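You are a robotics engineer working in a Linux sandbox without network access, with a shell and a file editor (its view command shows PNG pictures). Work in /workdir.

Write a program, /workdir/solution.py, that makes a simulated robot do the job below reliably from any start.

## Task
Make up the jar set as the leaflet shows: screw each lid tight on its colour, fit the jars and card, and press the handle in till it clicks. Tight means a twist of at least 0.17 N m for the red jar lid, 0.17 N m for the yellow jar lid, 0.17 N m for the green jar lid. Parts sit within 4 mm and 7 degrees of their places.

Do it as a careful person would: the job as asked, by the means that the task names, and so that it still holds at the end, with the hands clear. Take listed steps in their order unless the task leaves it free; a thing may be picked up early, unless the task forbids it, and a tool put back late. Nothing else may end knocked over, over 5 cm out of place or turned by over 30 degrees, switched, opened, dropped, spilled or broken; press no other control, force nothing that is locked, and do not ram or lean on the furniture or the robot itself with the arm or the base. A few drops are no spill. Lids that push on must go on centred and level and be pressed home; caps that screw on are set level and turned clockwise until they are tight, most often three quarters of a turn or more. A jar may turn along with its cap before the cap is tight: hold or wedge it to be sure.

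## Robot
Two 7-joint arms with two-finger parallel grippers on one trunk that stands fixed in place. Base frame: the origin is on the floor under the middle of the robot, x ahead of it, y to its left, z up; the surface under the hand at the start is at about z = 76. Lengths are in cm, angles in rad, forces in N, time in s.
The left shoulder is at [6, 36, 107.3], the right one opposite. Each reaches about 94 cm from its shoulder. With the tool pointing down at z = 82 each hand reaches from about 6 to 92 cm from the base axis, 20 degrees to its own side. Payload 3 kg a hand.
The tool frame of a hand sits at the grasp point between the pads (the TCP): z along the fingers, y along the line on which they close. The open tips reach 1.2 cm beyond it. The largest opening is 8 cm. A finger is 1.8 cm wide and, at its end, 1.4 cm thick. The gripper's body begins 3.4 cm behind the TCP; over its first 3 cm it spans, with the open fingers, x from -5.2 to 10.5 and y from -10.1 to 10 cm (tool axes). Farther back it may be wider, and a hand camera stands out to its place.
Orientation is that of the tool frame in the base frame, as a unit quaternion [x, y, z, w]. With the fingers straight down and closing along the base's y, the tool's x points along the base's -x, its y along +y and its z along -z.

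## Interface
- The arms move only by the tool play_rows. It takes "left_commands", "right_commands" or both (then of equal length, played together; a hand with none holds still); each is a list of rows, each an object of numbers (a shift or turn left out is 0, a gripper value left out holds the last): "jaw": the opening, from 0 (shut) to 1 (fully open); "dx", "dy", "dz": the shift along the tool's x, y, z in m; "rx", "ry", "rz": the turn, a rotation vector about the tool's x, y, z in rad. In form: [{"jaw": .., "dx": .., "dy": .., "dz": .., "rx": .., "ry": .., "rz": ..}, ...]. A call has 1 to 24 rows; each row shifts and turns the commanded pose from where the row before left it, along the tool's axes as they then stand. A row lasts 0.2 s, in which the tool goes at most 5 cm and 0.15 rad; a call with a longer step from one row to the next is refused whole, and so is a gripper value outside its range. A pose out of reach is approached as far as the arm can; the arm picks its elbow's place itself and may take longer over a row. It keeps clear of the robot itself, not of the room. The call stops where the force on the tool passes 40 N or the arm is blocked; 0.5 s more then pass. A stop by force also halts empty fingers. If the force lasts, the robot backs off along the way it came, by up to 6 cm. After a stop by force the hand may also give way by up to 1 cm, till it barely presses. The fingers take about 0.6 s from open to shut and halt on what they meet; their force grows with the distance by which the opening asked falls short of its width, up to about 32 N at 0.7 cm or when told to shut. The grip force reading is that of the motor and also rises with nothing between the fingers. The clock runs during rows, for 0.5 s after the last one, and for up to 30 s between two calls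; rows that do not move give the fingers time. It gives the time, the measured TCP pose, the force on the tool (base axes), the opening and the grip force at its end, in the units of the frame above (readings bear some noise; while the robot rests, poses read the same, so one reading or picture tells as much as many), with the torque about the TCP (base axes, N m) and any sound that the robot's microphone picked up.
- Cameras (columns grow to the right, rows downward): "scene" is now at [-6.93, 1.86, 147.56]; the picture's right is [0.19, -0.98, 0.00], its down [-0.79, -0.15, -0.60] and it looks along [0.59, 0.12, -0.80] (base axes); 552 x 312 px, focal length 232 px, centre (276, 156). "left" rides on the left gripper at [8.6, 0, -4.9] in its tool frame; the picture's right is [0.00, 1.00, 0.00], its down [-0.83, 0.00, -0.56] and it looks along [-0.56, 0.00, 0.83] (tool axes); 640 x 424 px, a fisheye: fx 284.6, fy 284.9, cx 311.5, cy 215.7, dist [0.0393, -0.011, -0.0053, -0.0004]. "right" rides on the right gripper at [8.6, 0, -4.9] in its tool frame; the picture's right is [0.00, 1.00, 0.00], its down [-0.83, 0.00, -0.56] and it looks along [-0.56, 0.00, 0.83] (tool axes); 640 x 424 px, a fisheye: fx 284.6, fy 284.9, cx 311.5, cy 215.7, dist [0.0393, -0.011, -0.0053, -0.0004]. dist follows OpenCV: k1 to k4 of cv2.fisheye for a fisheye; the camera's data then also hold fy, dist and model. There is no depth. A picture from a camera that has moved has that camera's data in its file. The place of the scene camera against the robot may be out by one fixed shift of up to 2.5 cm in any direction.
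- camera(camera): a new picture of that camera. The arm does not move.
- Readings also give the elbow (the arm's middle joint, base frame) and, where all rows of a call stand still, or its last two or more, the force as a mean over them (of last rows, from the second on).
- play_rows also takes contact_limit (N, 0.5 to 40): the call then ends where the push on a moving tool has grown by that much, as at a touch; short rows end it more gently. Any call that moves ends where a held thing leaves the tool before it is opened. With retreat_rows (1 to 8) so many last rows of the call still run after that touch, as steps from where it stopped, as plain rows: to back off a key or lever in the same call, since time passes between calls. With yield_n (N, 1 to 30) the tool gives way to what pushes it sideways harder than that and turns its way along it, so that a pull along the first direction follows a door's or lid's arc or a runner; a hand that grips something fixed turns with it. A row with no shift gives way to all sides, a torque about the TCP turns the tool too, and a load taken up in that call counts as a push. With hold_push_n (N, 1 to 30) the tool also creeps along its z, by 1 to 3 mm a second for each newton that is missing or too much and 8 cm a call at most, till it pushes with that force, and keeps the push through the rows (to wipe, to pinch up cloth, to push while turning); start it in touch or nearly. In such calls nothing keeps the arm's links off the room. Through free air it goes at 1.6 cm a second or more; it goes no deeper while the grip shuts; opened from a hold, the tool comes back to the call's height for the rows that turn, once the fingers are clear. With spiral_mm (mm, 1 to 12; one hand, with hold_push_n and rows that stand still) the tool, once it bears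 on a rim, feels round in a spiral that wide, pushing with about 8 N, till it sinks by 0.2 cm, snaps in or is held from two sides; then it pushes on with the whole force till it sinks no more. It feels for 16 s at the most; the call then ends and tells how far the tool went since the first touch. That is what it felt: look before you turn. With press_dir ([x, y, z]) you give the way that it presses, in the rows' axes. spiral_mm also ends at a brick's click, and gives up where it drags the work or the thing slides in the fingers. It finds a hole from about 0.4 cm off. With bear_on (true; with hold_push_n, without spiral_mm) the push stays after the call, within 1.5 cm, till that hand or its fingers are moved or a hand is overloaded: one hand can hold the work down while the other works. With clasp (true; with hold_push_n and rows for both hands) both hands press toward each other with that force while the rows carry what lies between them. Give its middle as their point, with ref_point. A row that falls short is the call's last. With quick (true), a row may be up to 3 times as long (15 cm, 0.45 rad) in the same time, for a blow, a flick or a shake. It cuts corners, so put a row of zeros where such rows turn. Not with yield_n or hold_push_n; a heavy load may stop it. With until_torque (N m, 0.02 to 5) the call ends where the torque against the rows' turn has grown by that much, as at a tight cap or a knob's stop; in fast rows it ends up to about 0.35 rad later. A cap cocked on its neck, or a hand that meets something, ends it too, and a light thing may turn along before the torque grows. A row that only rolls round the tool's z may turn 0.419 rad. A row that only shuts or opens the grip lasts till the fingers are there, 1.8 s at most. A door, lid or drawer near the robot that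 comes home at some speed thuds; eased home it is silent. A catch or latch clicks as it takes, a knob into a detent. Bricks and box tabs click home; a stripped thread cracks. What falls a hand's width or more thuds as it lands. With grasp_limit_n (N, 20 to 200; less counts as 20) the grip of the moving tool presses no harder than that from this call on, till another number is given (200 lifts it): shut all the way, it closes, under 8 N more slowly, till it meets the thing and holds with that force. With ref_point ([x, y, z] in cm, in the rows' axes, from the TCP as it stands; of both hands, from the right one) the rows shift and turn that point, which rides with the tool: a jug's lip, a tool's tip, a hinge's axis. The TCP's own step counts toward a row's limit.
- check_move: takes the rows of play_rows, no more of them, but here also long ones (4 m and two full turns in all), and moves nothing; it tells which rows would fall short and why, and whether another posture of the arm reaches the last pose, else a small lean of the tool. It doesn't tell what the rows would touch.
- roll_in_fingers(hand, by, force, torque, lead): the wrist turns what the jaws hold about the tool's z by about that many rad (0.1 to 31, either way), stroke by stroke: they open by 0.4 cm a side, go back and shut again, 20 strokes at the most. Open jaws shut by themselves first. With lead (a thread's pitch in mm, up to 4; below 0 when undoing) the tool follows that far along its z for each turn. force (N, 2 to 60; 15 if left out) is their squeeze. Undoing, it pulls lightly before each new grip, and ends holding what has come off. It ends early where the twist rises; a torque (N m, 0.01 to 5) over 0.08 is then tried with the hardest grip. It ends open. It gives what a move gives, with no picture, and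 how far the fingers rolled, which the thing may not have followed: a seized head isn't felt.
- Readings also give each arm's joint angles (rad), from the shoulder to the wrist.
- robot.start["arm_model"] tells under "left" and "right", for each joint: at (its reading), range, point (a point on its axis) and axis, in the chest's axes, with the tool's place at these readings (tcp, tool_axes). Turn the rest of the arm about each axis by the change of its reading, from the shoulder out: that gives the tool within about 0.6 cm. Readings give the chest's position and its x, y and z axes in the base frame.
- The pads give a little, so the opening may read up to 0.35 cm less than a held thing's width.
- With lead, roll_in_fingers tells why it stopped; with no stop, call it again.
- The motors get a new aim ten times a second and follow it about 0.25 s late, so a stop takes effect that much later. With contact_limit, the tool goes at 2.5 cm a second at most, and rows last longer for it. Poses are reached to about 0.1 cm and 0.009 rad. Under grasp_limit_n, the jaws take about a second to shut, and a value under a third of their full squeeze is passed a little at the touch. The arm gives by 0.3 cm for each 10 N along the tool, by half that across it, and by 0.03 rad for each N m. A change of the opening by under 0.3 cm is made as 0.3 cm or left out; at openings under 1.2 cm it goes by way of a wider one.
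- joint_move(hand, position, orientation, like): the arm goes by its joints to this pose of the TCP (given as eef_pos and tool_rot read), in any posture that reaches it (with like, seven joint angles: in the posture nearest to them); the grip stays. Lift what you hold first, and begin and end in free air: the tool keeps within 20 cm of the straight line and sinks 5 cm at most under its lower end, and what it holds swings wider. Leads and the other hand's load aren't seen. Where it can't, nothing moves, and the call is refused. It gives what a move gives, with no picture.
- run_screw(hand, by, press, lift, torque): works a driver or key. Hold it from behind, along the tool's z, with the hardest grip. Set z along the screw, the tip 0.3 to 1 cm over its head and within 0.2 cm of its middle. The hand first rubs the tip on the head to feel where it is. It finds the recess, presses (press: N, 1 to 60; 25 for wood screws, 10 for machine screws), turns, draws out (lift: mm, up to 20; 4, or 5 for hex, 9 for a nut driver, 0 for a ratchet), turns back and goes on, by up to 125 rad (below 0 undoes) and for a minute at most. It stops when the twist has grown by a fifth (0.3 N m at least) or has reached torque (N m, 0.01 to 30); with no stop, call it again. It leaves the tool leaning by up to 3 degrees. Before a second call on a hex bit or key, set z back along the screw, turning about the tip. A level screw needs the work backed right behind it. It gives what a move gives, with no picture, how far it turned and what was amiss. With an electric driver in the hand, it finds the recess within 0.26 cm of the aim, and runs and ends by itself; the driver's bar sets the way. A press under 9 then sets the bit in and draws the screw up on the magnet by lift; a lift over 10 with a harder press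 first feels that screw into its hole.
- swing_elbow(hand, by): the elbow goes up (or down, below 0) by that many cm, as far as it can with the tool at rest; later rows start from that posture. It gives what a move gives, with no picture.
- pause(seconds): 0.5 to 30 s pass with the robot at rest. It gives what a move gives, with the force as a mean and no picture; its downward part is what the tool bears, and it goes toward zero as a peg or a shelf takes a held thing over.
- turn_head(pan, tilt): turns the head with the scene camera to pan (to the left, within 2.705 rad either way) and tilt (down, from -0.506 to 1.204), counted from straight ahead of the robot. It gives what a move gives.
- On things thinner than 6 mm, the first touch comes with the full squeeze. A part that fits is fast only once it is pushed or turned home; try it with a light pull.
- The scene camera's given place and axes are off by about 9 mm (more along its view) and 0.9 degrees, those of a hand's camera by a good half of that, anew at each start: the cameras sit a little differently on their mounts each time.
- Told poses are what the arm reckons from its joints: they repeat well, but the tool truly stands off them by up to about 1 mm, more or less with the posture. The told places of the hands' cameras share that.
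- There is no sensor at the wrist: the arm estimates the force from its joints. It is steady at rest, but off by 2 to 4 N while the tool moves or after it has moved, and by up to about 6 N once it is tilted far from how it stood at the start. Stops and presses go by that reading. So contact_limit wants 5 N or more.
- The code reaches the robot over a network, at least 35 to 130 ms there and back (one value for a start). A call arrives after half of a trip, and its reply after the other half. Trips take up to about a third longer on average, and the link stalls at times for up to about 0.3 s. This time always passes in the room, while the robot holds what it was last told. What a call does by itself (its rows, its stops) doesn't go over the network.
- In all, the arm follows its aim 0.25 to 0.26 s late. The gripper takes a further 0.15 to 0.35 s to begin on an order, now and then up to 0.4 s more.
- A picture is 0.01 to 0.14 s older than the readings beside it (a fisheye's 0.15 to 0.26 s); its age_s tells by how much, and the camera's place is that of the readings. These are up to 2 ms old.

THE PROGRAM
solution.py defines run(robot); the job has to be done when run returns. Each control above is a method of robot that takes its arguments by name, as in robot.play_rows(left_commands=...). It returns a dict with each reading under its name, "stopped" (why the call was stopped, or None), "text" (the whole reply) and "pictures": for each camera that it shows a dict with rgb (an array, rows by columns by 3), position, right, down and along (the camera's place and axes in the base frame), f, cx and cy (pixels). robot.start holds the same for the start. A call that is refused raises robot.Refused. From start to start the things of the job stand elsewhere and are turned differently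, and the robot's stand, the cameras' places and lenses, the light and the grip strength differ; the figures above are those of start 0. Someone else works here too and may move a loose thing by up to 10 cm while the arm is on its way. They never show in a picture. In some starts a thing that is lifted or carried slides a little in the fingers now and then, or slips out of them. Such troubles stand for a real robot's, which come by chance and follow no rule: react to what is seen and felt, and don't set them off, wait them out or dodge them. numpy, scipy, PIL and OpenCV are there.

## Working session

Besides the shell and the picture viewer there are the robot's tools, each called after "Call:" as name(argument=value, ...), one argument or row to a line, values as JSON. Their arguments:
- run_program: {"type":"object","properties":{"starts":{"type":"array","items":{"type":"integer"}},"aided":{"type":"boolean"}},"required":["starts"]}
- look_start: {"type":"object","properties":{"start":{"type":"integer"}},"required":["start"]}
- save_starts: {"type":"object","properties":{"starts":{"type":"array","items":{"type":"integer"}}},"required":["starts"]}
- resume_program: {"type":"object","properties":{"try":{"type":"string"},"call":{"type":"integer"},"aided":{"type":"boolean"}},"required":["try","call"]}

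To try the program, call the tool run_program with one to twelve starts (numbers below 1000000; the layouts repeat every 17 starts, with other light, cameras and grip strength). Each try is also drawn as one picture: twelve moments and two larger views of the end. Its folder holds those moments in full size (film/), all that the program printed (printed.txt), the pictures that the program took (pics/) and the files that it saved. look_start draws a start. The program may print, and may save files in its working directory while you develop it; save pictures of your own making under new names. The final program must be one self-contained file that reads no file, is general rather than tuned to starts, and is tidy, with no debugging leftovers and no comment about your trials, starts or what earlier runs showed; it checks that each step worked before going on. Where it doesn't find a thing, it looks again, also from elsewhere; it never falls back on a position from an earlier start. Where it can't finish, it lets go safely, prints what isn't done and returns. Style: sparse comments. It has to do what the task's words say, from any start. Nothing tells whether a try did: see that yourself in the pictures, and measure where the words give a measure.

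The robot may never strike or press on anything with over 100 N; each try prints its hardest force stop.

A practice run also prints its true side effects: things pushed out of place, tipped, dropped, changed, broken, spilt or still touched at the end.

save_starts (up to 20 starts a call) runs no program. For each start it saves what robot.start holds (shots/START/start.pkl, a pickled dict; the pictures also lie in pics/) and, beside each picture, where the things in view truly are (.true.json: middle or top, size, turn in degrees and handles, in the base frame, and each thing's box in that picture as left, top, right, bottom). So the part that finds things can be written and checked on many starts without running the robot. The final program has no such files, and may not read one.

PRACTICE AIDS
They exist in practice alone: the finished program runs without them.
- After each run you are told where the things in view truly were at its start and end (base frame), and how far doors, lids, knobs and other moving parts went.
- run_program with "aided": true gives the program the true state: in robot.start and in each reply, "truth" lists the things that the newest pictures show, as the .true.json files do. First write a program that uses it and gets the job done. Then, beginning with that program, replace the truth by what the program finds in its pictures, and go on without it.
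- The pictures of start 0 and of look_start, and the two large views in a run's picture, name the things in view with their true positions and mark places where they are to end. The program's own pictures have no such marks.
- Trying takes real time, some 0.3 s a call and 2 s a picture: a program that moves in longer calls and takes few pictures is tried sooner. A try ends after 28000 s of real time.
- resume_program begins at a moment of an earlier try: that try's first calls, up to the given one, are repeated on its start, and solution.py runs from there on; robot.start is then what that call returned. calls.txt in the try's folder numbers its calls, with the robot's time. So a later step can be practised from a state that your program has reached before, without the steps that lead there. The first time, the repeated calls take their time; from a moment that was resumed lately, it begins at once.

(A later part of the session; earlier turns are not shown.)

View /workdir/tmp/scenes0.png

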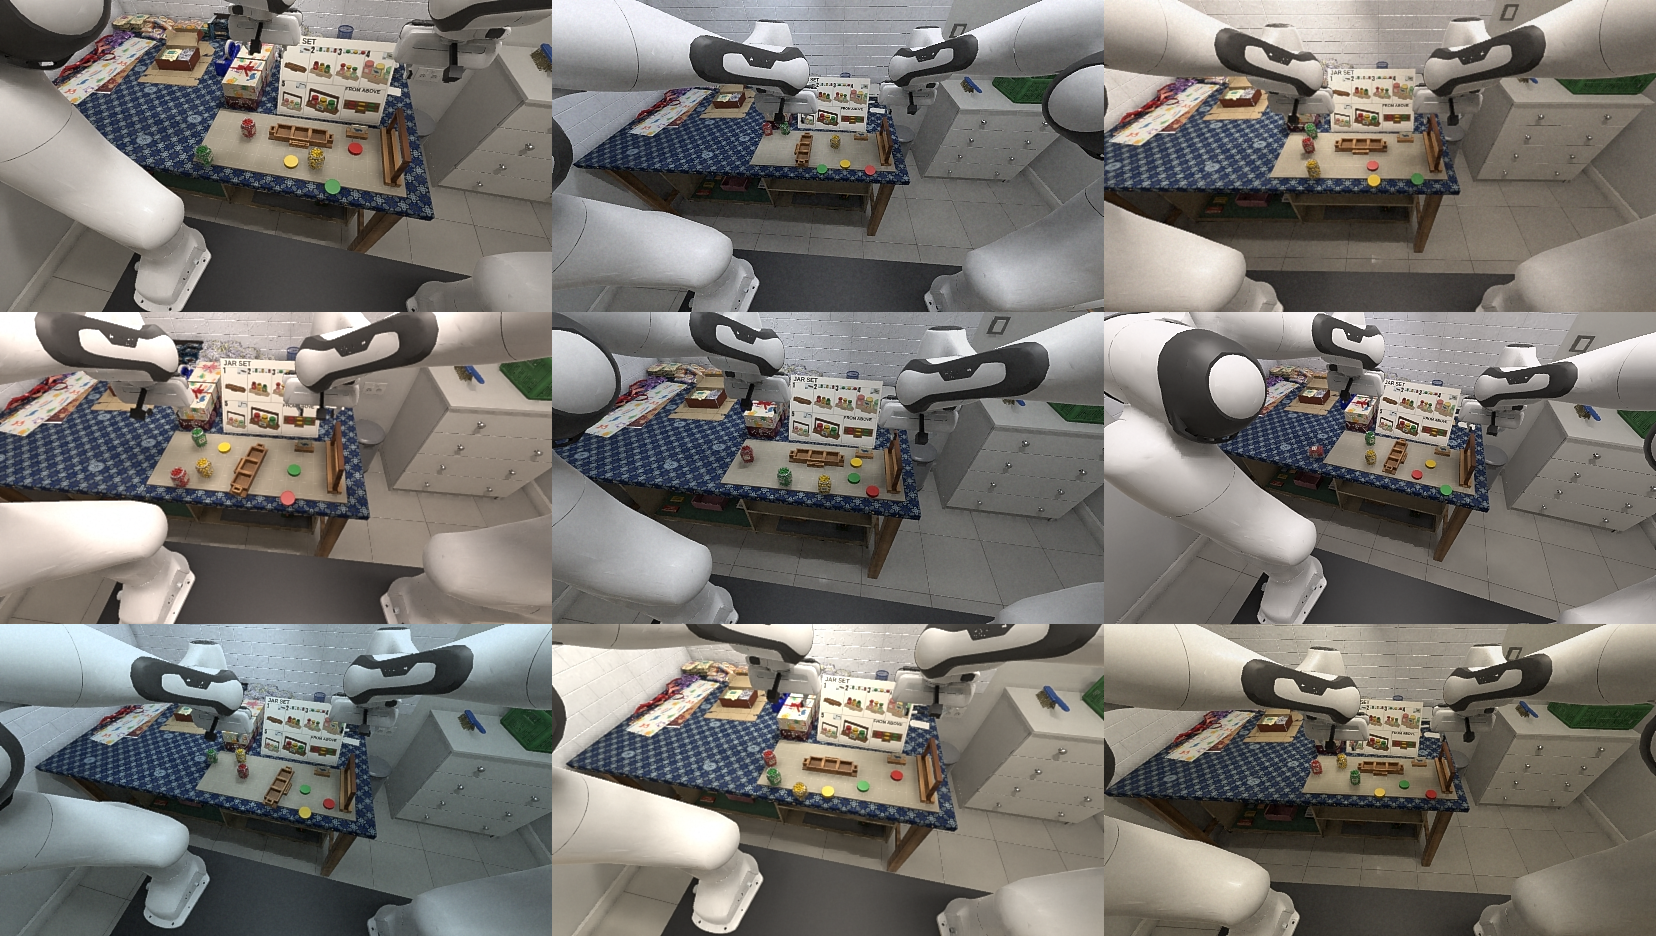

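View /workdir/tmp/scenes1.png

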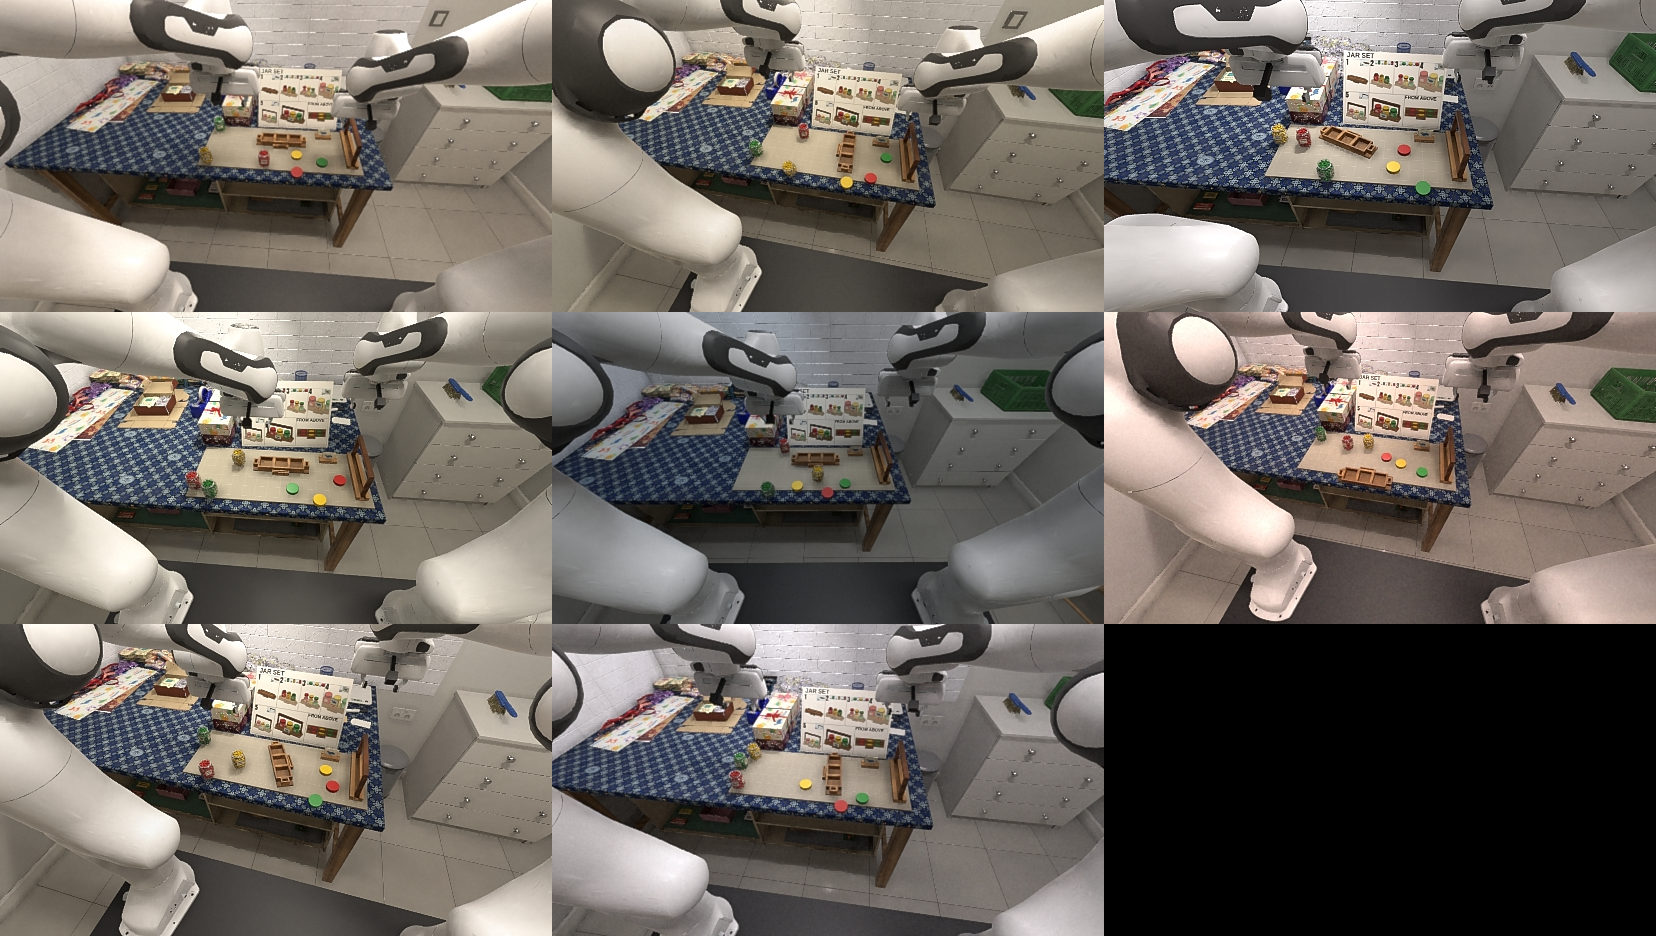

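```bash
cd /workdir; python3 -c "
from PIL import Image
im=Image.open('shots/0/pics/000_left.png').rotate(180).resize((1920,1272),Image.LANCZOS); im.save('tmp/a.png')
im=Image.open('shots/0/pics/000_right.png').rotate(180).resize((1920,1272),Image.LANCZOS); im.save('tmp/b.png')
"
```

```text
(no output)
```

View /workdir/tmp/a.png

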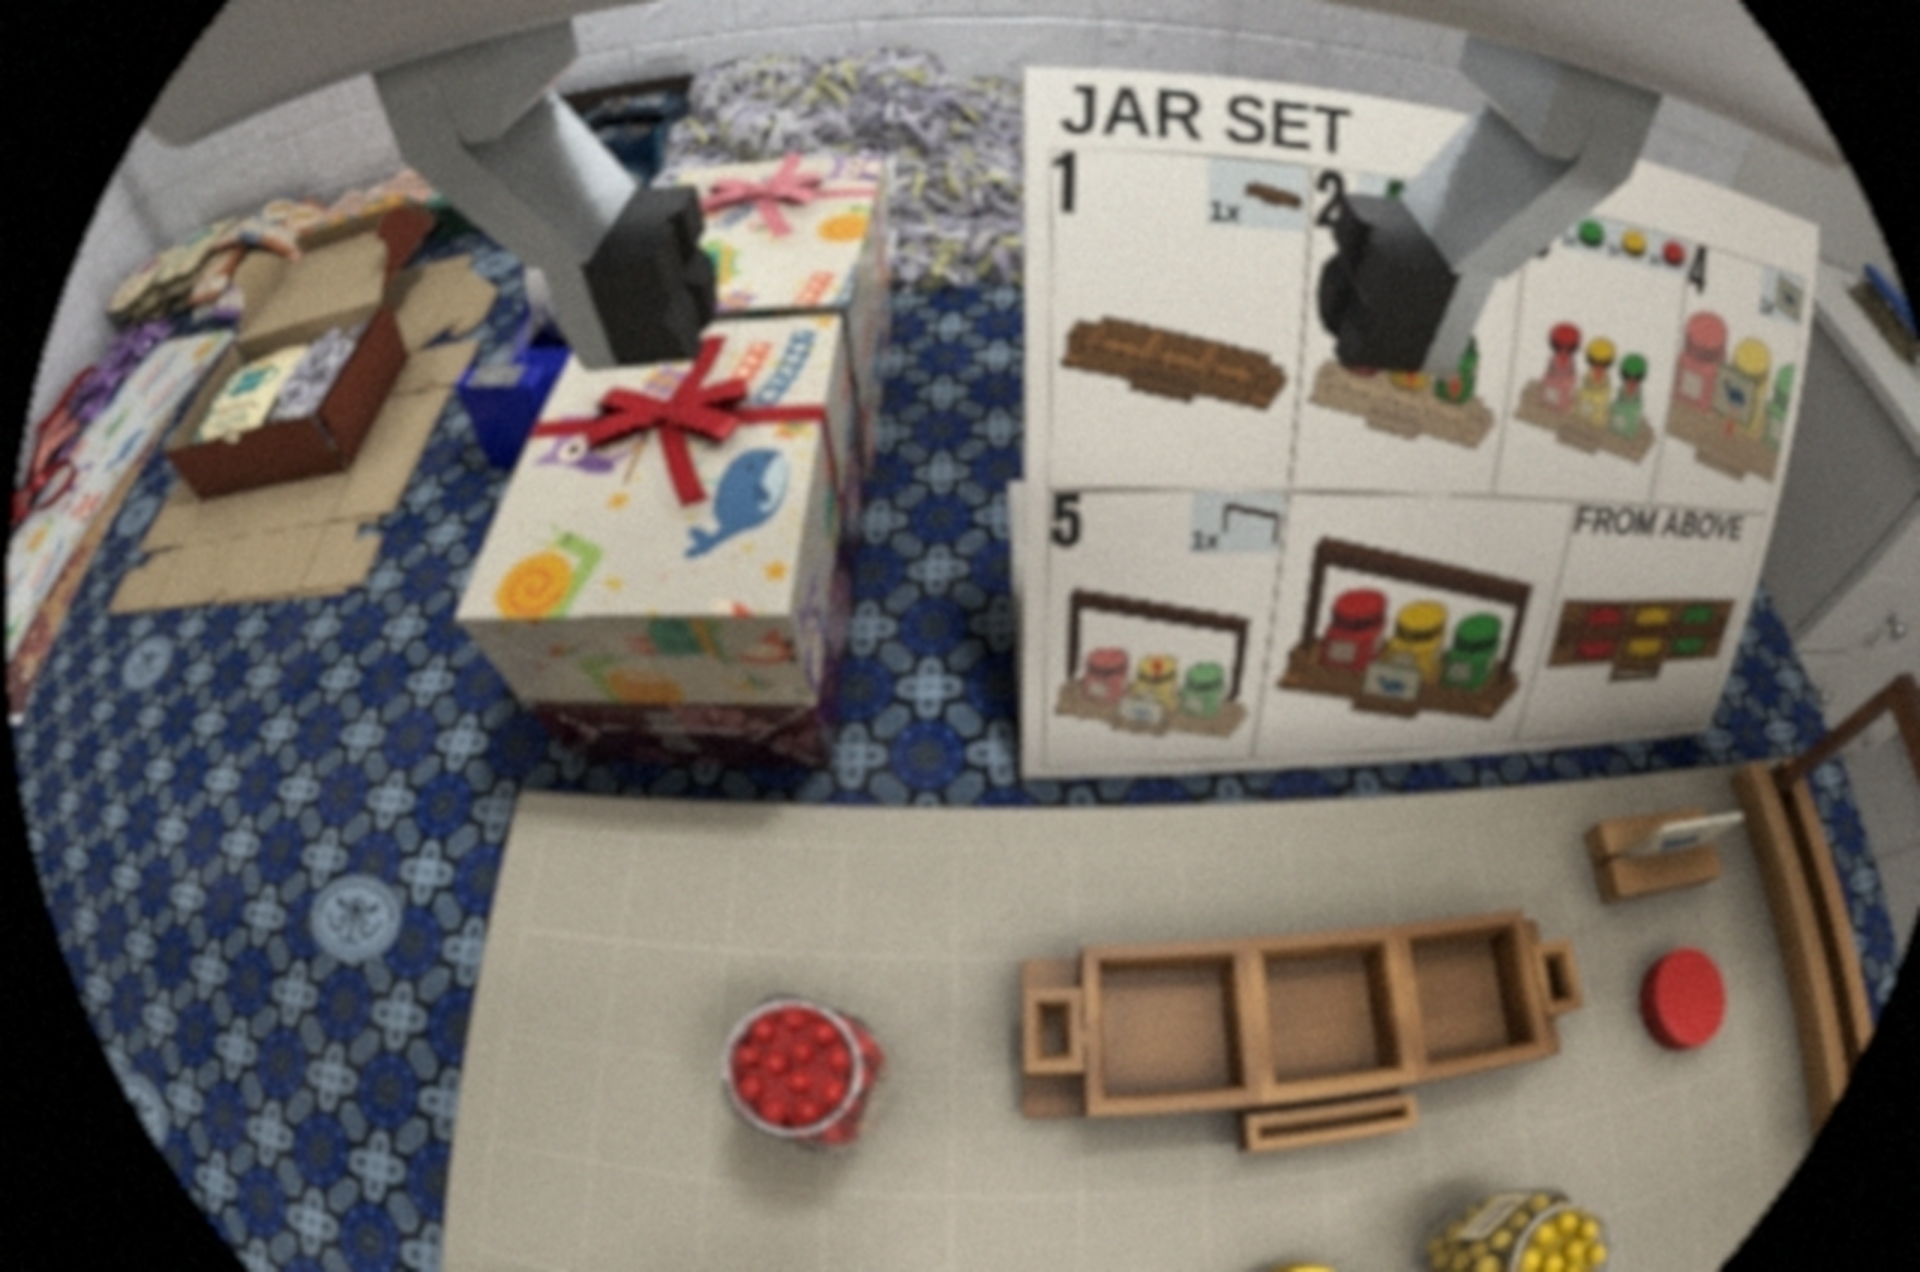

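Call:
look_start(
  start=5,
)

```text
time_s: 0.0
left_eef_pos: [57.45, 31.84, 112.65]
left_tool_rot: [0.0, 1.0, 0.0, 0.0]
left_contact_force: [0.0, 0.0, 0.0]
left_ft_torque: [0.0, 0.0, 0.0]
left_grip_width: 8.0
left_gripper_force: 0.0
left_joint angles: [0.019, -0.131, 0.058, 2.075, 0.009, 1.197, 0.075]
left_elbow: [10.01, 35.39, 139.71]
right_eef_pos: [63.38, -15.2, 104.85]
right_tool_rot: [0.0, 1.0, 0.001, 0.0]
right_contact_force: [0.0, 0.0, 0.0]
right_ft_torque: [0.0, 0.0, 0.0]
right_grip_width: 8.0
right_gripper_force: 0.1
right_joint angles: [0.272, 0.206, 0.082, 1.861, -0.017, 1.075, 0.36]
right_elbow: [19.81, -31.51, 136.49]
chest position: [-0.01, -0.01, 107.3]
chest axes: [[1.0, 0.0, 0.0], [0.0, 1.0, 0.0], [0.0, 0.0, 1.0]]
head pan, tilt: [0.279, 0.805]
pictures: runs/002_start5/pics/000_scene.png, runs/002_start5/pics/000_right.png, runs/002_start5/pics/000_left.png
```

View /workdir/runs/002_start5/pics/000_left.png

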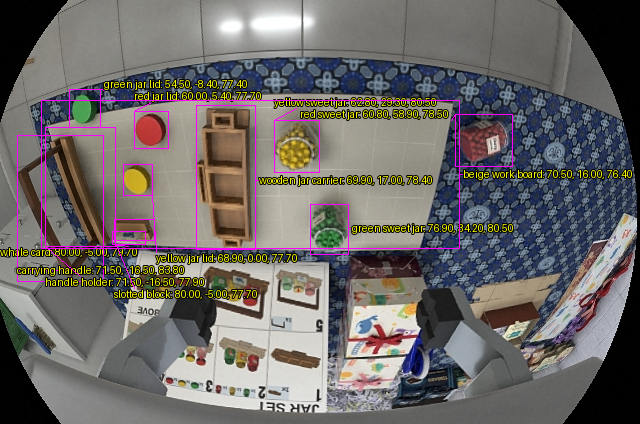

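```bash
cd /workdir; ls -R runs | head; python3 -c "
from PIL import Image
W=Image.new('RGB',(640*3,424*3))
for i,s in enumerate([1,2,3,4,5,6,7,10,14]):
    W.paste(Image.open(f'shots/{s}/pics/000_left.png').rotate(180),(640*(i%3),424*(i//3)))
W.save('tmp/a.png')
"
```

```text
runs:
002_start5

runs/002_start5:
pics

runs/002_start5/pics:
000_left.json
000_left.png
000_right.json
```

View /workdir/tmp/a.png

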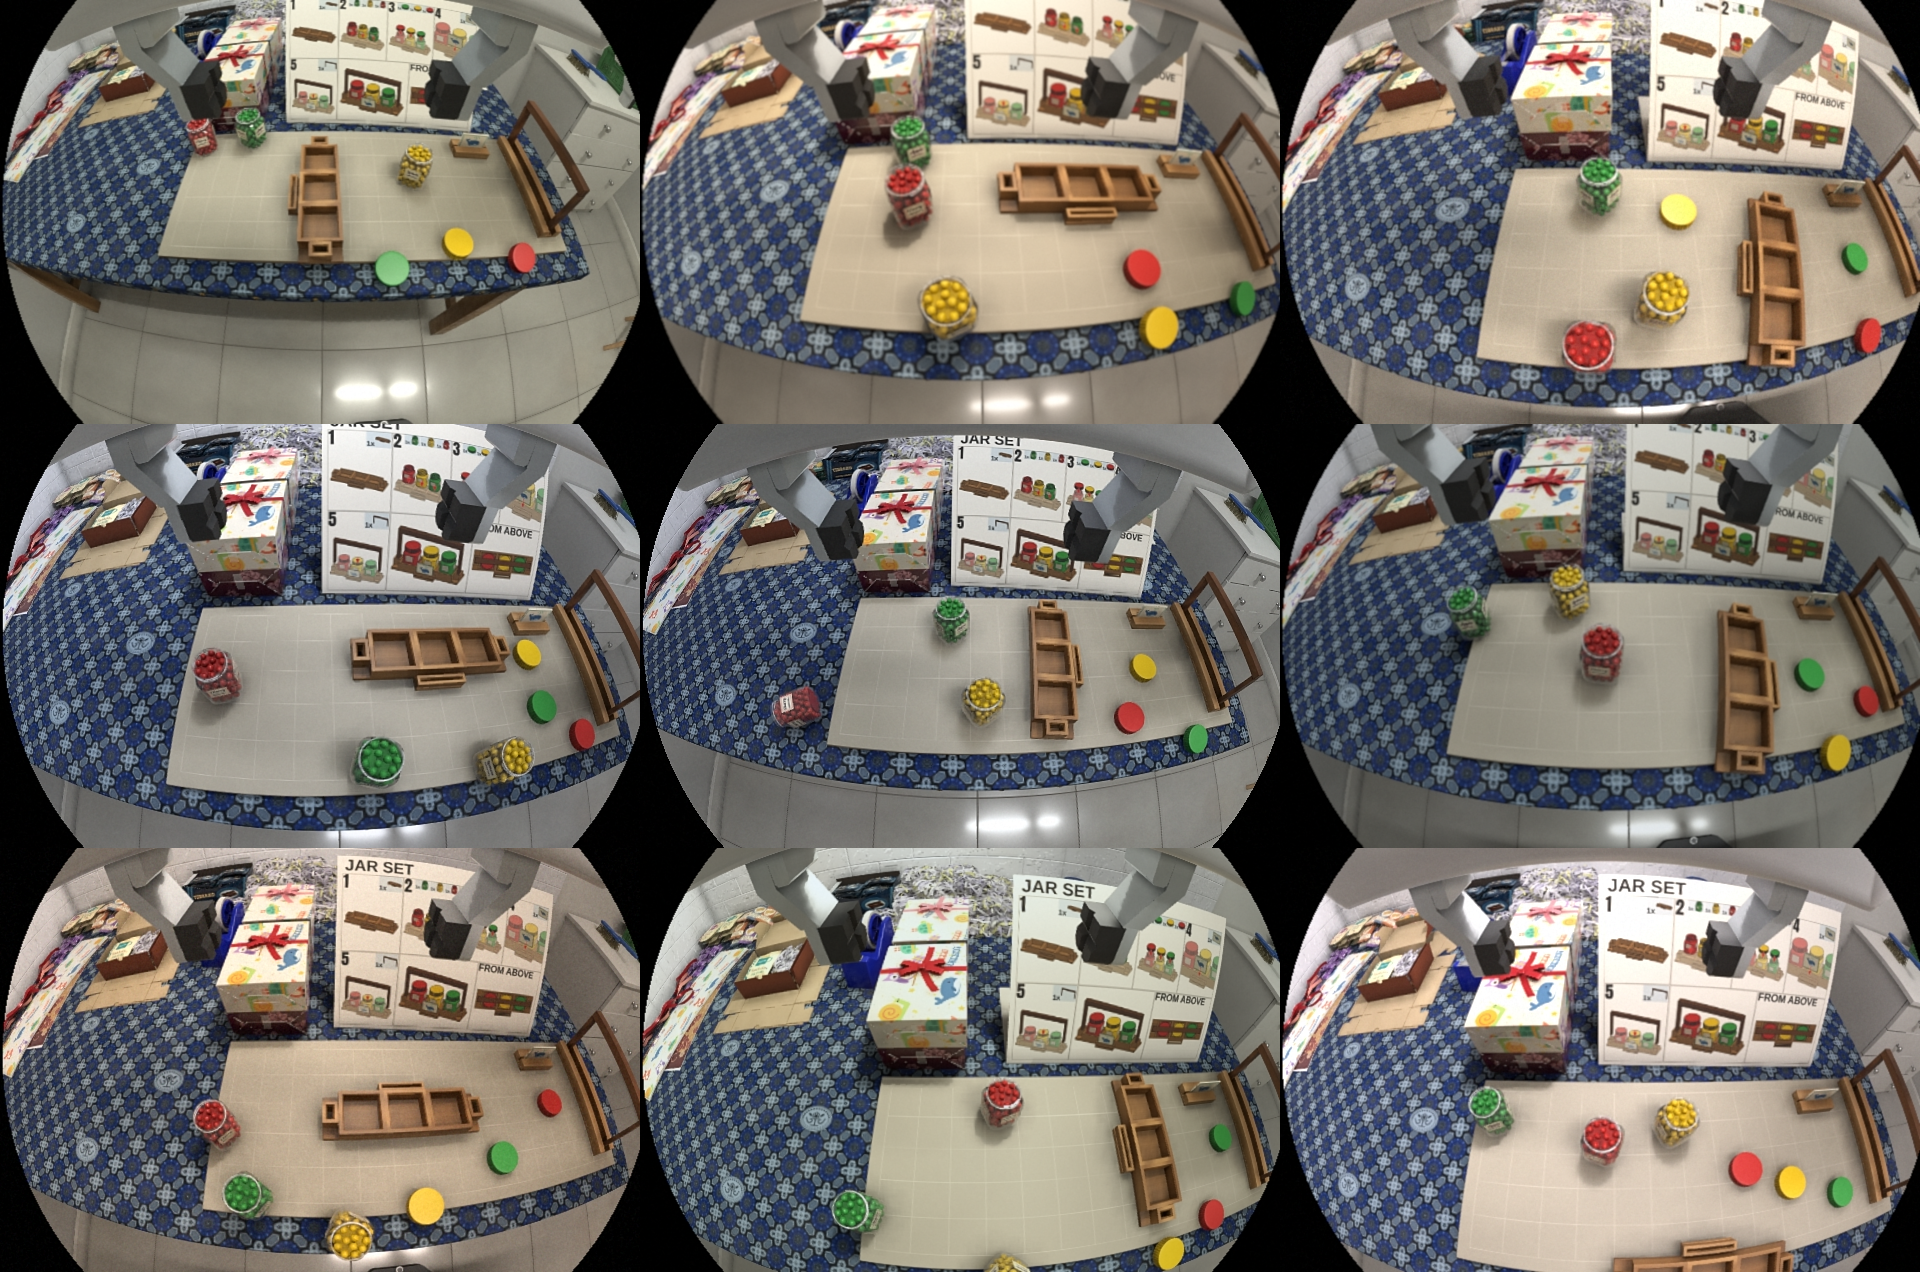

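```bash
mkdir -p /workdir/dev && cd /workdir && cat > dev/exlib.py <<'EOF'
import numpy as np, math, pickle, time
import cv2
from scipy.spatial.transform import Rotation as Rot

def down(yaw_deg, tilt_deg=0, roll_deg=0):
    R = np.diag([-1., 1., -1.])
    return Rot.from_euler('z', yaw_deg, degrees=True).as_matrix() @ R @ Rot.from_euler('yx', [tilt_deg, roll_deg], degrees=True).as_matrix()

class Bot:
    def __init__(s, robot):
        s.r = robot; s.last = robot.start; s.n = 0; s.log = []
    def pose(s, h):
        return np.array(s.last[h + '_eef_pos'], float), Rot.from_quat(s.last[h + '_tool_rot']).as_matrix()
    def call(s, name, **kw):
        o = getattr(s.r, name)(**kw)
        if 'left_eef_pos' in o: s.last = o
        return o
    def show(s, h, tag=''):
        o = s.last
        print(tag, 't', o['time_s'], h, o[h+'_eef_pos'], o[h+'_tool_rot'], 'F', o[h+'_contact_force'], 'T', o[h+'_ft_torque'], 'w', o[h+'_grip_width'], o[h+'_gripper_force'], 'stop', o['stopped'])
    def rows(s, p0, R0, p1, R1, step=3.0, turn=0.12):
        rv = Rot.from_matrix(R0.T @ R1).as_rotvec()
        n = max(1, int(math.ceil(max(np.linalg.norm(p1 - p0) / step, np.linalg.norm(rv) / turn))))
        out = []; R = R0
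        for i in range(n):
            d = R.T @ (p1 - p0) / n / 100
            out.append(dict(dx=d[0], dy=d[1], dz=d[2], rx=rv[0]/n, ry=rv[1]/n, rz=rv[2]/n))
            R = R @ Rot.from_rotvec(rv / n).as_matrix()
        return [{k: float(v) for k, v in r.items()} for r in out]
    def go(s, h, p, R=None, step=3.0, turn=0.12, jaw=None, **kw):
        p0, R0 = s.pose(h)
        rows = s.rows(p0, R0, np.array(p, float), R0 if R is None else R, step, turn)
        if jaw is not None: rows[0]['jaw'] = jaw
        for i in range(0, len(rows), 24):
            o = s.call('play_rows', **{h + '_commands': rows[i:i+24]}, **kw)
            if o['stopped']: print('STOPPED', o['stopped']); break
        return o
    def jaw(s, h, v, **kw):
        return s.call('play_rows', **{h + '_commands': [{'jaw': v}]}, **kw)
    def snap(s, cam, tag=''):
        o = s.call('camera', camera=cam)
        rec = dict(o['pictures'][cam]); rec['tag'] = tag; rec['cam'] = cam
        rec['state'] = {k: v for k, v in s.last.items() if k not in ('pictures', 'text', 'arm_model')}
        rec['truth'] = o.get('truth')
        s.log.append(rec)
        return rec
    def save(s):
        pickle.dump(s.log, open('snaps.pkl', 'wb'))
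def truth(o):
    return {t['name']: t for t in o['truth']}
EOF
cat > dev/ex1.py <<'EOF'
def run(robot):
    b = Bot(robot)
    T = truth(robot.start)
    print(list(robot.start.keys()))
    print(T['whale card'])
    o = b.go('right', [45, -35, 110], down(0)); b.show('right'); print(o.keys()); print(o['text']); print(list(o['pictures']))
    lx, ly, _ = T['leaflet']['centre']
    for dy in (11, -11):
        for z, x in ((104, lx - 12), (95, lx - 17)):
            o = b.go('left', [x, ly + dy, z], down(0, -25)); b.show('left')
            b.call('pause', seconds=0.5); b.show('left')
            b.snap('left', 'leaflet')
    cx, cy, _ = T['wooden jar carrier']['centre']
    for p, yaw in (([cx+3, cy, 92], 0), ([cx+5, cy+8, 87], 0), ([cx+5, cy-8, 87], 0), ([cx, cy, 92], 80), ([cx, cy, 92], 0), ([cx, cy, 92], -80)):
        o = b.go('left', p, down(yaw)); b.show('left')
        b.call('pause', seconds=0.5)
        b.snap('left', 'carrier')
    b.save()
EOF
cat dev/exlib.py dev/ex1.py > solution.py
```

```text
(no output)
```

Call:
run_program(
  starts=[0],
  aided=true,
)

```text
start 0: the program ran to its end; ended at 34 s after 31 calls; force stops 0; side effects: none; picture: runs/003_start0/film.png
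truly, at the start (base frame, cm): wooden jar carrier middle [53.3, 7.9, 78.4], turned -90.0 degrees; red sweet jar middle [52.3, 28.0, 80.5], turned -107.0 degrees; yellow sweet jar middle [42.7, 1.1, 80.5], turned 119.0 degrees; green sweet jar middle [36.5, 39.6, 80.5], turned -97.0 degrees; whale card middle [59.8, -13.1, 79.7], turned -90.0 degrees; red jar lid middle [52.0, -12.6, 77.7], turned 91.0 degrees; yellow jar lid middle [41.6, 9.5, 77.7], turned 118.0 degrees; green jar lid middle [34.5, -5.5, 77.4], turned 179.0 degrees; carrying handle middle [51.3, -24.6, 83.8], turned 0.0 degrees; gift with a red bow middle [76.0, 35.7, 85.9], turned -89.0 degrees; handle holder middle [51.3, -24.6, 77.9], turned 0.0 degrees; slotted block middle [59.8, -13.1, 77.7], turned -90.0 degrees; beige work board middle [50.3, 7.9, 76.4], turned -90.0 degrees; leaflet middle [76.5, -0.9, 89.3], turned -89.0 degrees; maroon gift middle [76.1, 35.9, 79.2], turned -91.0 degrees
truly, at the end (base frame, cm): wooden jar carrier middle [53.3, 7.9, 78.4], turned -90.0 degrees; red sweet jar middle [52.3, 28.0, 80.5], turned -107.0 degrees; yellow sweet jar middle [42.7, 1.1, 80.5], turned 119.0 degrees; green sweet jar middle [36.5, 39.6, 80.5], turned -97.0 degrees; whale card middle [59.8, -13.1, 79.7], turned -90.0 degrees; red jar lid middle [52.0, -12.6, 77.7], turned 91.0 degrees; yellow jar lid middle [41.6, 9.5, 77.7], turned 118.0 degrees; green jar lid middle [34.5, -5.5, 77.4], turned 179.0 degrees; carrying handle middle [51.3, -24.6, 83.8], turned 0.0 degrees; beige work board middle [50.3, 7.9, 76.4], turned -90.0 degrees; leaflet middle [76.5, -0.9, 89.3], turned -89.0 degrees; slotted block middle [59.8, -13.1, 77.7], turned -90.0 degrees; handle holder middle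 [51.3, -24.6, 77.9], turned 0.0 degrees; gift with a red bow middle [76.0, 35.7, 85.9], turned -89.0 degrees; maroon gift middle [76.1, 35.9, 79.2], turned -91.0 degrees
[0.001, 1.0, 0.0, 0.001]
left_contact_force: [-0.7, -0.1, 0.0]
left_ft_torque: [0.23, -0.01, -0.08]
left_grip_width: 8.01
left_gripper_force: 0.0
left_joint angles: [0.185, -0.01, 0.093, 2.054, 0.0, 1.094, 0.274]
left_elbow: [13.61, 33.8, 139.0]
right_eef_pos: [44.97, -35.01, 109.99]
right_tool_rot: [0.0, 1.0, 0.001, 0.001]
right_contact_force: [0.3, 0.5, -0.2]
right_ft_torque: [0.07, 0.11, -0.03]
right_grip_width: 8.01
right_gripper_force: 0.0
right_joint angles: [0.056, -0.511, -0.028, 2.505, -0.012, 1.147, 0.037]
right_elbow: [-2.3, -36.7, 138.91]
right joints allow a turn about the tool's z of: [2.967, -4.712]
chest position: [0.01, 0.01, 107.3]
chest axes: [[1.0, 0.0, -0.0001], [0.0, 1.0, -0.0001], [0.0001, 0.0001, 1.0]]
head pan, tilt: [0.194, 0.929]
[]
 t 3.1 left [64.52, 10.05, 103.93] [-0.002, 0.977, 0.0, 0.214] F [0.5, 0.4, 1.0] T [-0.15, 0.05, 0.01] w 8.01 0.0 stop None
 t 4.2 left [64.5, 10.05, 103.96] [-0.001, 0.977, -0.001, 0.215] F [1.2, 0.4, 0.5] T [-0.1, 0.15, -0.12] w 8.01 0.2 stop None
 t 5.7 left [59.49, 10.14, 95.01] [0.0, 0.976, 0.0, 0.219] F [-0.4, -1.3, 2.0] T [0.16, 0.02, -0.03] w 8.01 0.0 stop None
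 t 6.8 left [59.54, 10.17, 95.01] [0.0, 0.976, 0.0, 0.218] F [-0.3, -1.5, 2.2] T [0.22, 0.0, 0.05] w 8.01 0.0 stop None
 t 9.2 left [64.41, -11.92, 104.01] [0.0, 0.976, 0.002, 0.216] F [1.2, 0.1, 2.1] T [0.07, 0.31, -0.21] w 8.01 0.0 stop None
 t 10.3 left [64.4, -11.9, 103.97] [0.0, 0.976, 0.002, 0.216] F [0.8, 0.0, 2.5] T [0.25, 0.13, -0.01] w 8.01 0.1 stop None
 t 11.8 left [59.52, -11.95, 94.96] [0.0, 0.976, 0.001, 0.217] F [0.8, -1.2, 1.5] T [0.24, 0.1, 0.04] w 8.01 0.0 stop None
 t 12.9 left [59.52, -11.96, 94.96] [0.0, 0.976, 0.002, 0.216] F [0.5, -1.2, 2.0] T [0.31, 0.12, 0.0] w 8.01 0.0 stop None
 t 15.0 left [56.34, 7.96, 91.89] [0.0, 1.0, -0.004, 0.0] F [1.0, -0.2, 2.0] T [0.26, 0.19, 0.09] w 8.01 0.0 stop None
 t 17.6 left [58.37, 15.92, 87.01] [0.001, 1.0, 0.0, -0.001] F [-0.8, -0.8, 1.5] T [0.29, -0.04, -0.07] w 8.01 0.0 stop None
 t 20.5 left [58.24, -0.08, 86.98] [0.0, 1.0, 0.002, -0.002] F [0.6, 1.1, 0.5] T [-0.05, -0.13, -0.09] w 8.01 0.0 stop None
 t 24.7 left [53.29, 7.98, 91.91] [-0.644, 0.765, -0.001, 0.002] F [-0.7, -1.6, 0.9] T [0.26, -0.17, -0.07] w 8.01 0.0 stop None
 t 28.9 left [53.26, 7.88, 91.99] [-0.001, 1.0, -0.002, 0.002] F [0.5, 0.7, 2.0] T [0.15, -0.05, -0.07] w 8.01 0.1 stop None
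 t 33.0 left [53.28, 7.92, 92.01] [0.643, 0.765, 0.0, -0.003] F [1.9, 0.9, 0.9] T [0.26, 0.12, -0.22] w 8.01 0.0 stop None
```

```bash
cd /workdir; ls -R runs/003_start0; head -c 2500 runs/003_start0/printed.txt; head -c 1500 runs/003_start0/calls.txt; cat > dev/mont.py <<'EOF'
import sys
from PIL import Image
def mont(files, out, cols=2, scale=1.5, rot=True):
    ims=[Image.open(f).convert('RGB') for f in files]
    ims=[(im.rotate(180) if rot and 'scene' not in f else im).resize((int(im.width*scale),int(im.height*scale)),Image.LANCZOS) for im,f in zip(ims,files)]
    w=max(i.width for i in ims);h=max(i.height for i in ims)
    W=Image.new('RGB',(w*cols,h*((len(ims)+cols-1)//cols)))
    for i,im in enumerate(ims): W.paste(im,(w*(i%cols),h*(i//cols)))
    W.save(out)
if __name__=='__main__':
    mont(sys.argv[4:],sys.argv[1],int(sys.argv[2]),float(sys.argv[3]))
EOF
F=($(ls runs/003_start0/pics/*left.png)); python3 dev/mont.py tmp/a.png 2 1.5 ${F[@]:0:4}; echo ${F[@]}
```

```text
runs/003_start0:
calls.txt
film
film.png
pics
printed.txt
snaps.pkl
solution.py

runs/003_start0/film:
00_0s.png
01_6s.png
02_6s.png
03_12s.png
04_12s.png
05_18s.png
06_18s.png
07_25s.png
08_25s.png
09_30s.png
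10_30s.png
11_34s.png

runs/003_start0/pics:
000_left.json
000_left.png
000_right.json
000_right.png
000_scene.json
000_scene.png
004_left.json
004_left.png
008_left.json
008_left.png
011_left.json
011_left.png
015_left.json
015_left.png
018_left.json
018_left.png
022_left.json
022_left.png
025_left.json
025_left.png
029_left.json
029_left.png
033_left.json
033_left.png
036_left.json
036_left.png
['stopped', 'text', 'time_s', 'left_eef_pos', 'left_tool_rot', 'left_contact_force', 'left_ft_torque', 'left_grip_width', 'left_gripper_force', 'left_joint angles', 'left_elbow', 'right_eef_pos', 'right_tool_rot', 'right_contact_force', 'right_ft_torque', 'right_grip_width', 'right_gripper_force', 'right_joint angles', 'right_elbow', 'chest position', 'chest axes', 'head pan, tilt', 'truth', 'pictures', 'arm_model']
{'name': 'whale card', 'centre': [59.8, -13.1, 79.7], 'size': [6.0, 0.2, 4.6], 'yaw': -90.0, 'tilt': 0, 'foot_top_z': [77.4, 82.0]}
 t 1.6 right [44.97, -35.01, 109.99] [0.0, 1.0, 0.001, 0.001] F [0.3, 0.5, -0.2] T [0.07, 0.11, -0.03] w 8.01 0.0 stop None
dict_keys(['stopped', 'text', 'time_s', 'left_eef_pos', 'left_tool_rot', 'left_contact_force', 'left_ft_torque', 'left_grip_width', 'left_gripper_force', 'left_joint angles', 'left_elbow', 'right_eef_pos', 'right_tool_rot', 'right_contact_force', 'right_ft_torque', 'right_grip_width', 'right_gripper_force', 'right_joint angles', 'right_elbow', "right joints allow a turn about the tool's z of", 'chest position', 'chest axes', 'head pan, tilt', 'truth', 'pictures'])
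time_s: 1.6
left_eef_pos: [58.62, 21.1, 108.07]
left_tool_rot: [0.001, 1.0, 0.0, 0.001]
left_contact_force: [-0.7, -0.1, 0.0]
left_ft_torque: [0.23, -0.01, -0.08]
left_grip_width: 8.01
left_gripper_force: 0.0
left_joint angles: [0.185, -0.01, 0.093, 2.054, 0.0, 1.094, 0.274]
left_elbow: [13.61, 33.8, 139.0]
right_eef_pos: [44.97, -35.01, 109.99]
right_tool_rot: [0.0, 1.0, 0.001, 0.001]
right_contact_force: [0.3, 0.5, -0.2]
right_ft_torque: [0.07, 0.11, -0.03]
right_grip_width: 8.01
right_gripper_force: 0.0
right_joint angles: [0.056, -0.511, -0.028, 2.505, -0.012, 1.147, 0.037]
right_elbow: [-2.3, -36.7, 138.91]
right joints allow a turn about the tool's z of: [2.967, -4.712]
chest position: [0.01, 0.01, 107.3]
chest axes: [[1.0, 0.0, -0.0001], [0.0, 1.0, -0.0001], [0.0001, 0.0001, 1.0]]
head pan, tilt: [0.194, 0.929]
[]
 t 3.1 left [64.52, 10.05, 103.93] [-0.002, 0.977, 0.0, 0.214] F [0.5, 0.4, 1.0] T [-0.15, 0.05, 0.01] w 8.01 0.0 stop None
 t 4.2 left [64.5, 10.05, 103.96] [-0.001, 0.977, -0.001, 0.215] F [1.2, 0.4, 0.5] T [-0.1, 0.15, -0.12] w 8.01 0.2 stop None
 t 5.7 left [59.49, 10.14, 95.01] [0.0, 0.976, 0.0, 0.219] F [-0.4, -1.3, 2.0] T [0.16, 0.02, -0.03] w 8.01 0.0 stop None
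 t 6.8 left [59.54, 10.17, 95.01] [0.0, 0.976, 0.0, 0.218] F [-0.3, -1.5, 2.2] T [0.22, 0.0, 0.05] w 8.01 0.0 stop None
 t 9.2 left [64.41, -11.92, 101 1.6 s play_rows
2 3.1 s play_rows
3 4.2 s pause
4 4.3 s camera
5 5.7 s play_rows
6 6.8 s pause
7 6.9 s camera
8 9.2 s play_rows
9 10.3 s pause
10 10.4 s camera
11 11.8 s play_rows
12 12.9 s pause
13 13.0 s camera
14 15.0 s play_rows
15 16.1 s pause
16 16.2 s camera
17 17.6 s play_rows
18 18.6 s pause
19 18.7 s camera
20 20.5 s play_rows
21 21.6 s pause
22 21.7 s camera
23 24.7 s play_rows
24 25.8 s pause
25 25.9 s camera
26 28.9 s play_rows
27 30.0 s pause
28 30.0 s camera
29 33.0 s play_rows
30 34.1 s pause
31 34.2 s camera
runs/003_start0/pics/000_left.png runs/003_start0/pics/004_left.png runs/003_start0/pics/008_left.png runs/003_start0/pics/011_left.png runs/003_start0/pics/015_left.png runs/003_start0/pics/018_left.png runs/003_start0/pics/022_left.png runs/003_start0/pics/025_left.png runs/003_start0/pics/029_left.png runs/003_start0/pics/033_left.png runs/003_start0/pics/036_left.png
```

View /workdir/tmp/a.png

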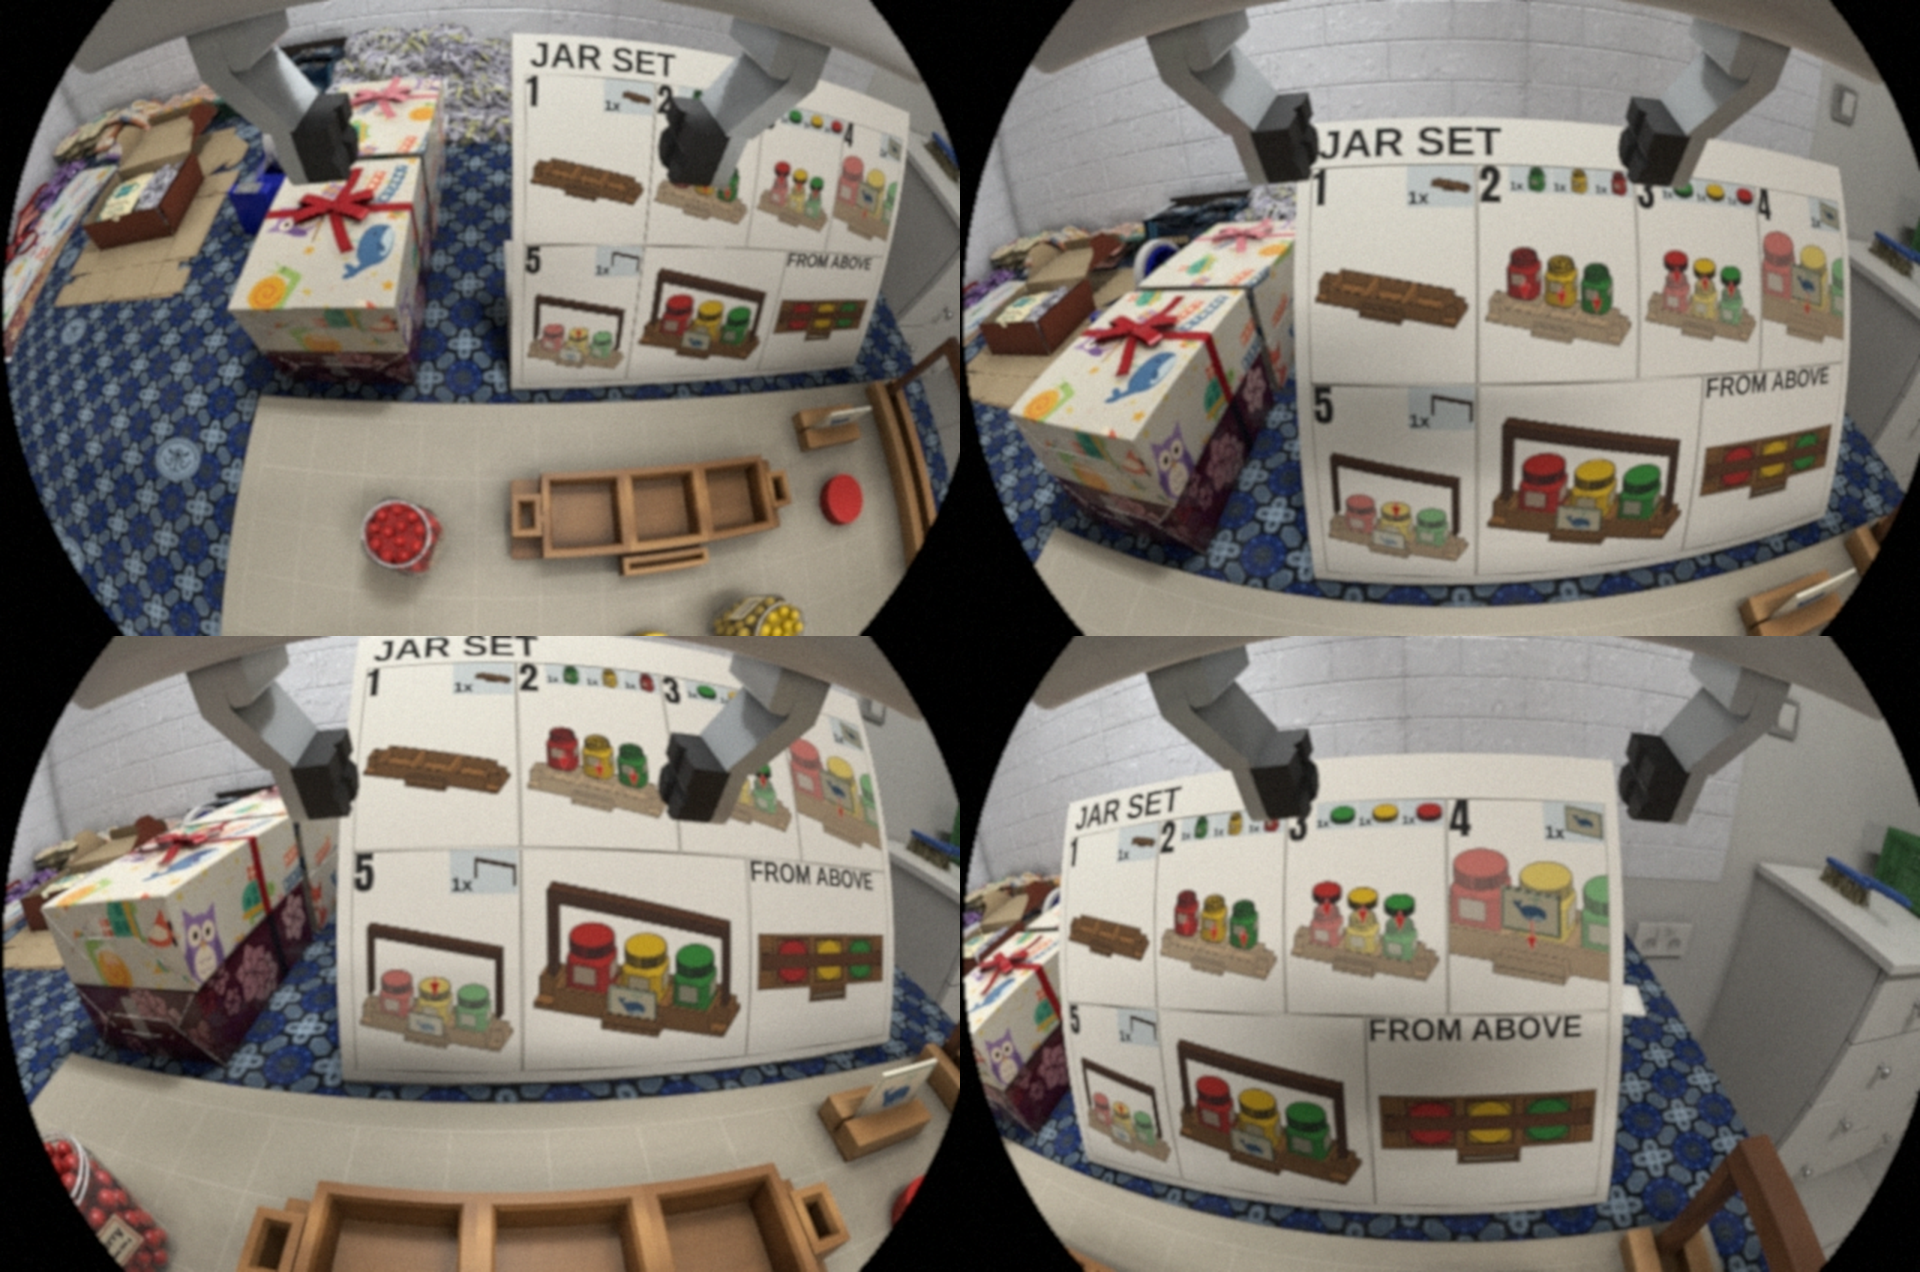

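```bash
cd /workdir; F=($(ls runs/003_start0/pics/*left.png)); python3 dev/mont.py tmp/a.png 2 1.5 ${F[5]} ${F[6]} ${F[8]} ${F[10]}
```

```text
(no output)
```

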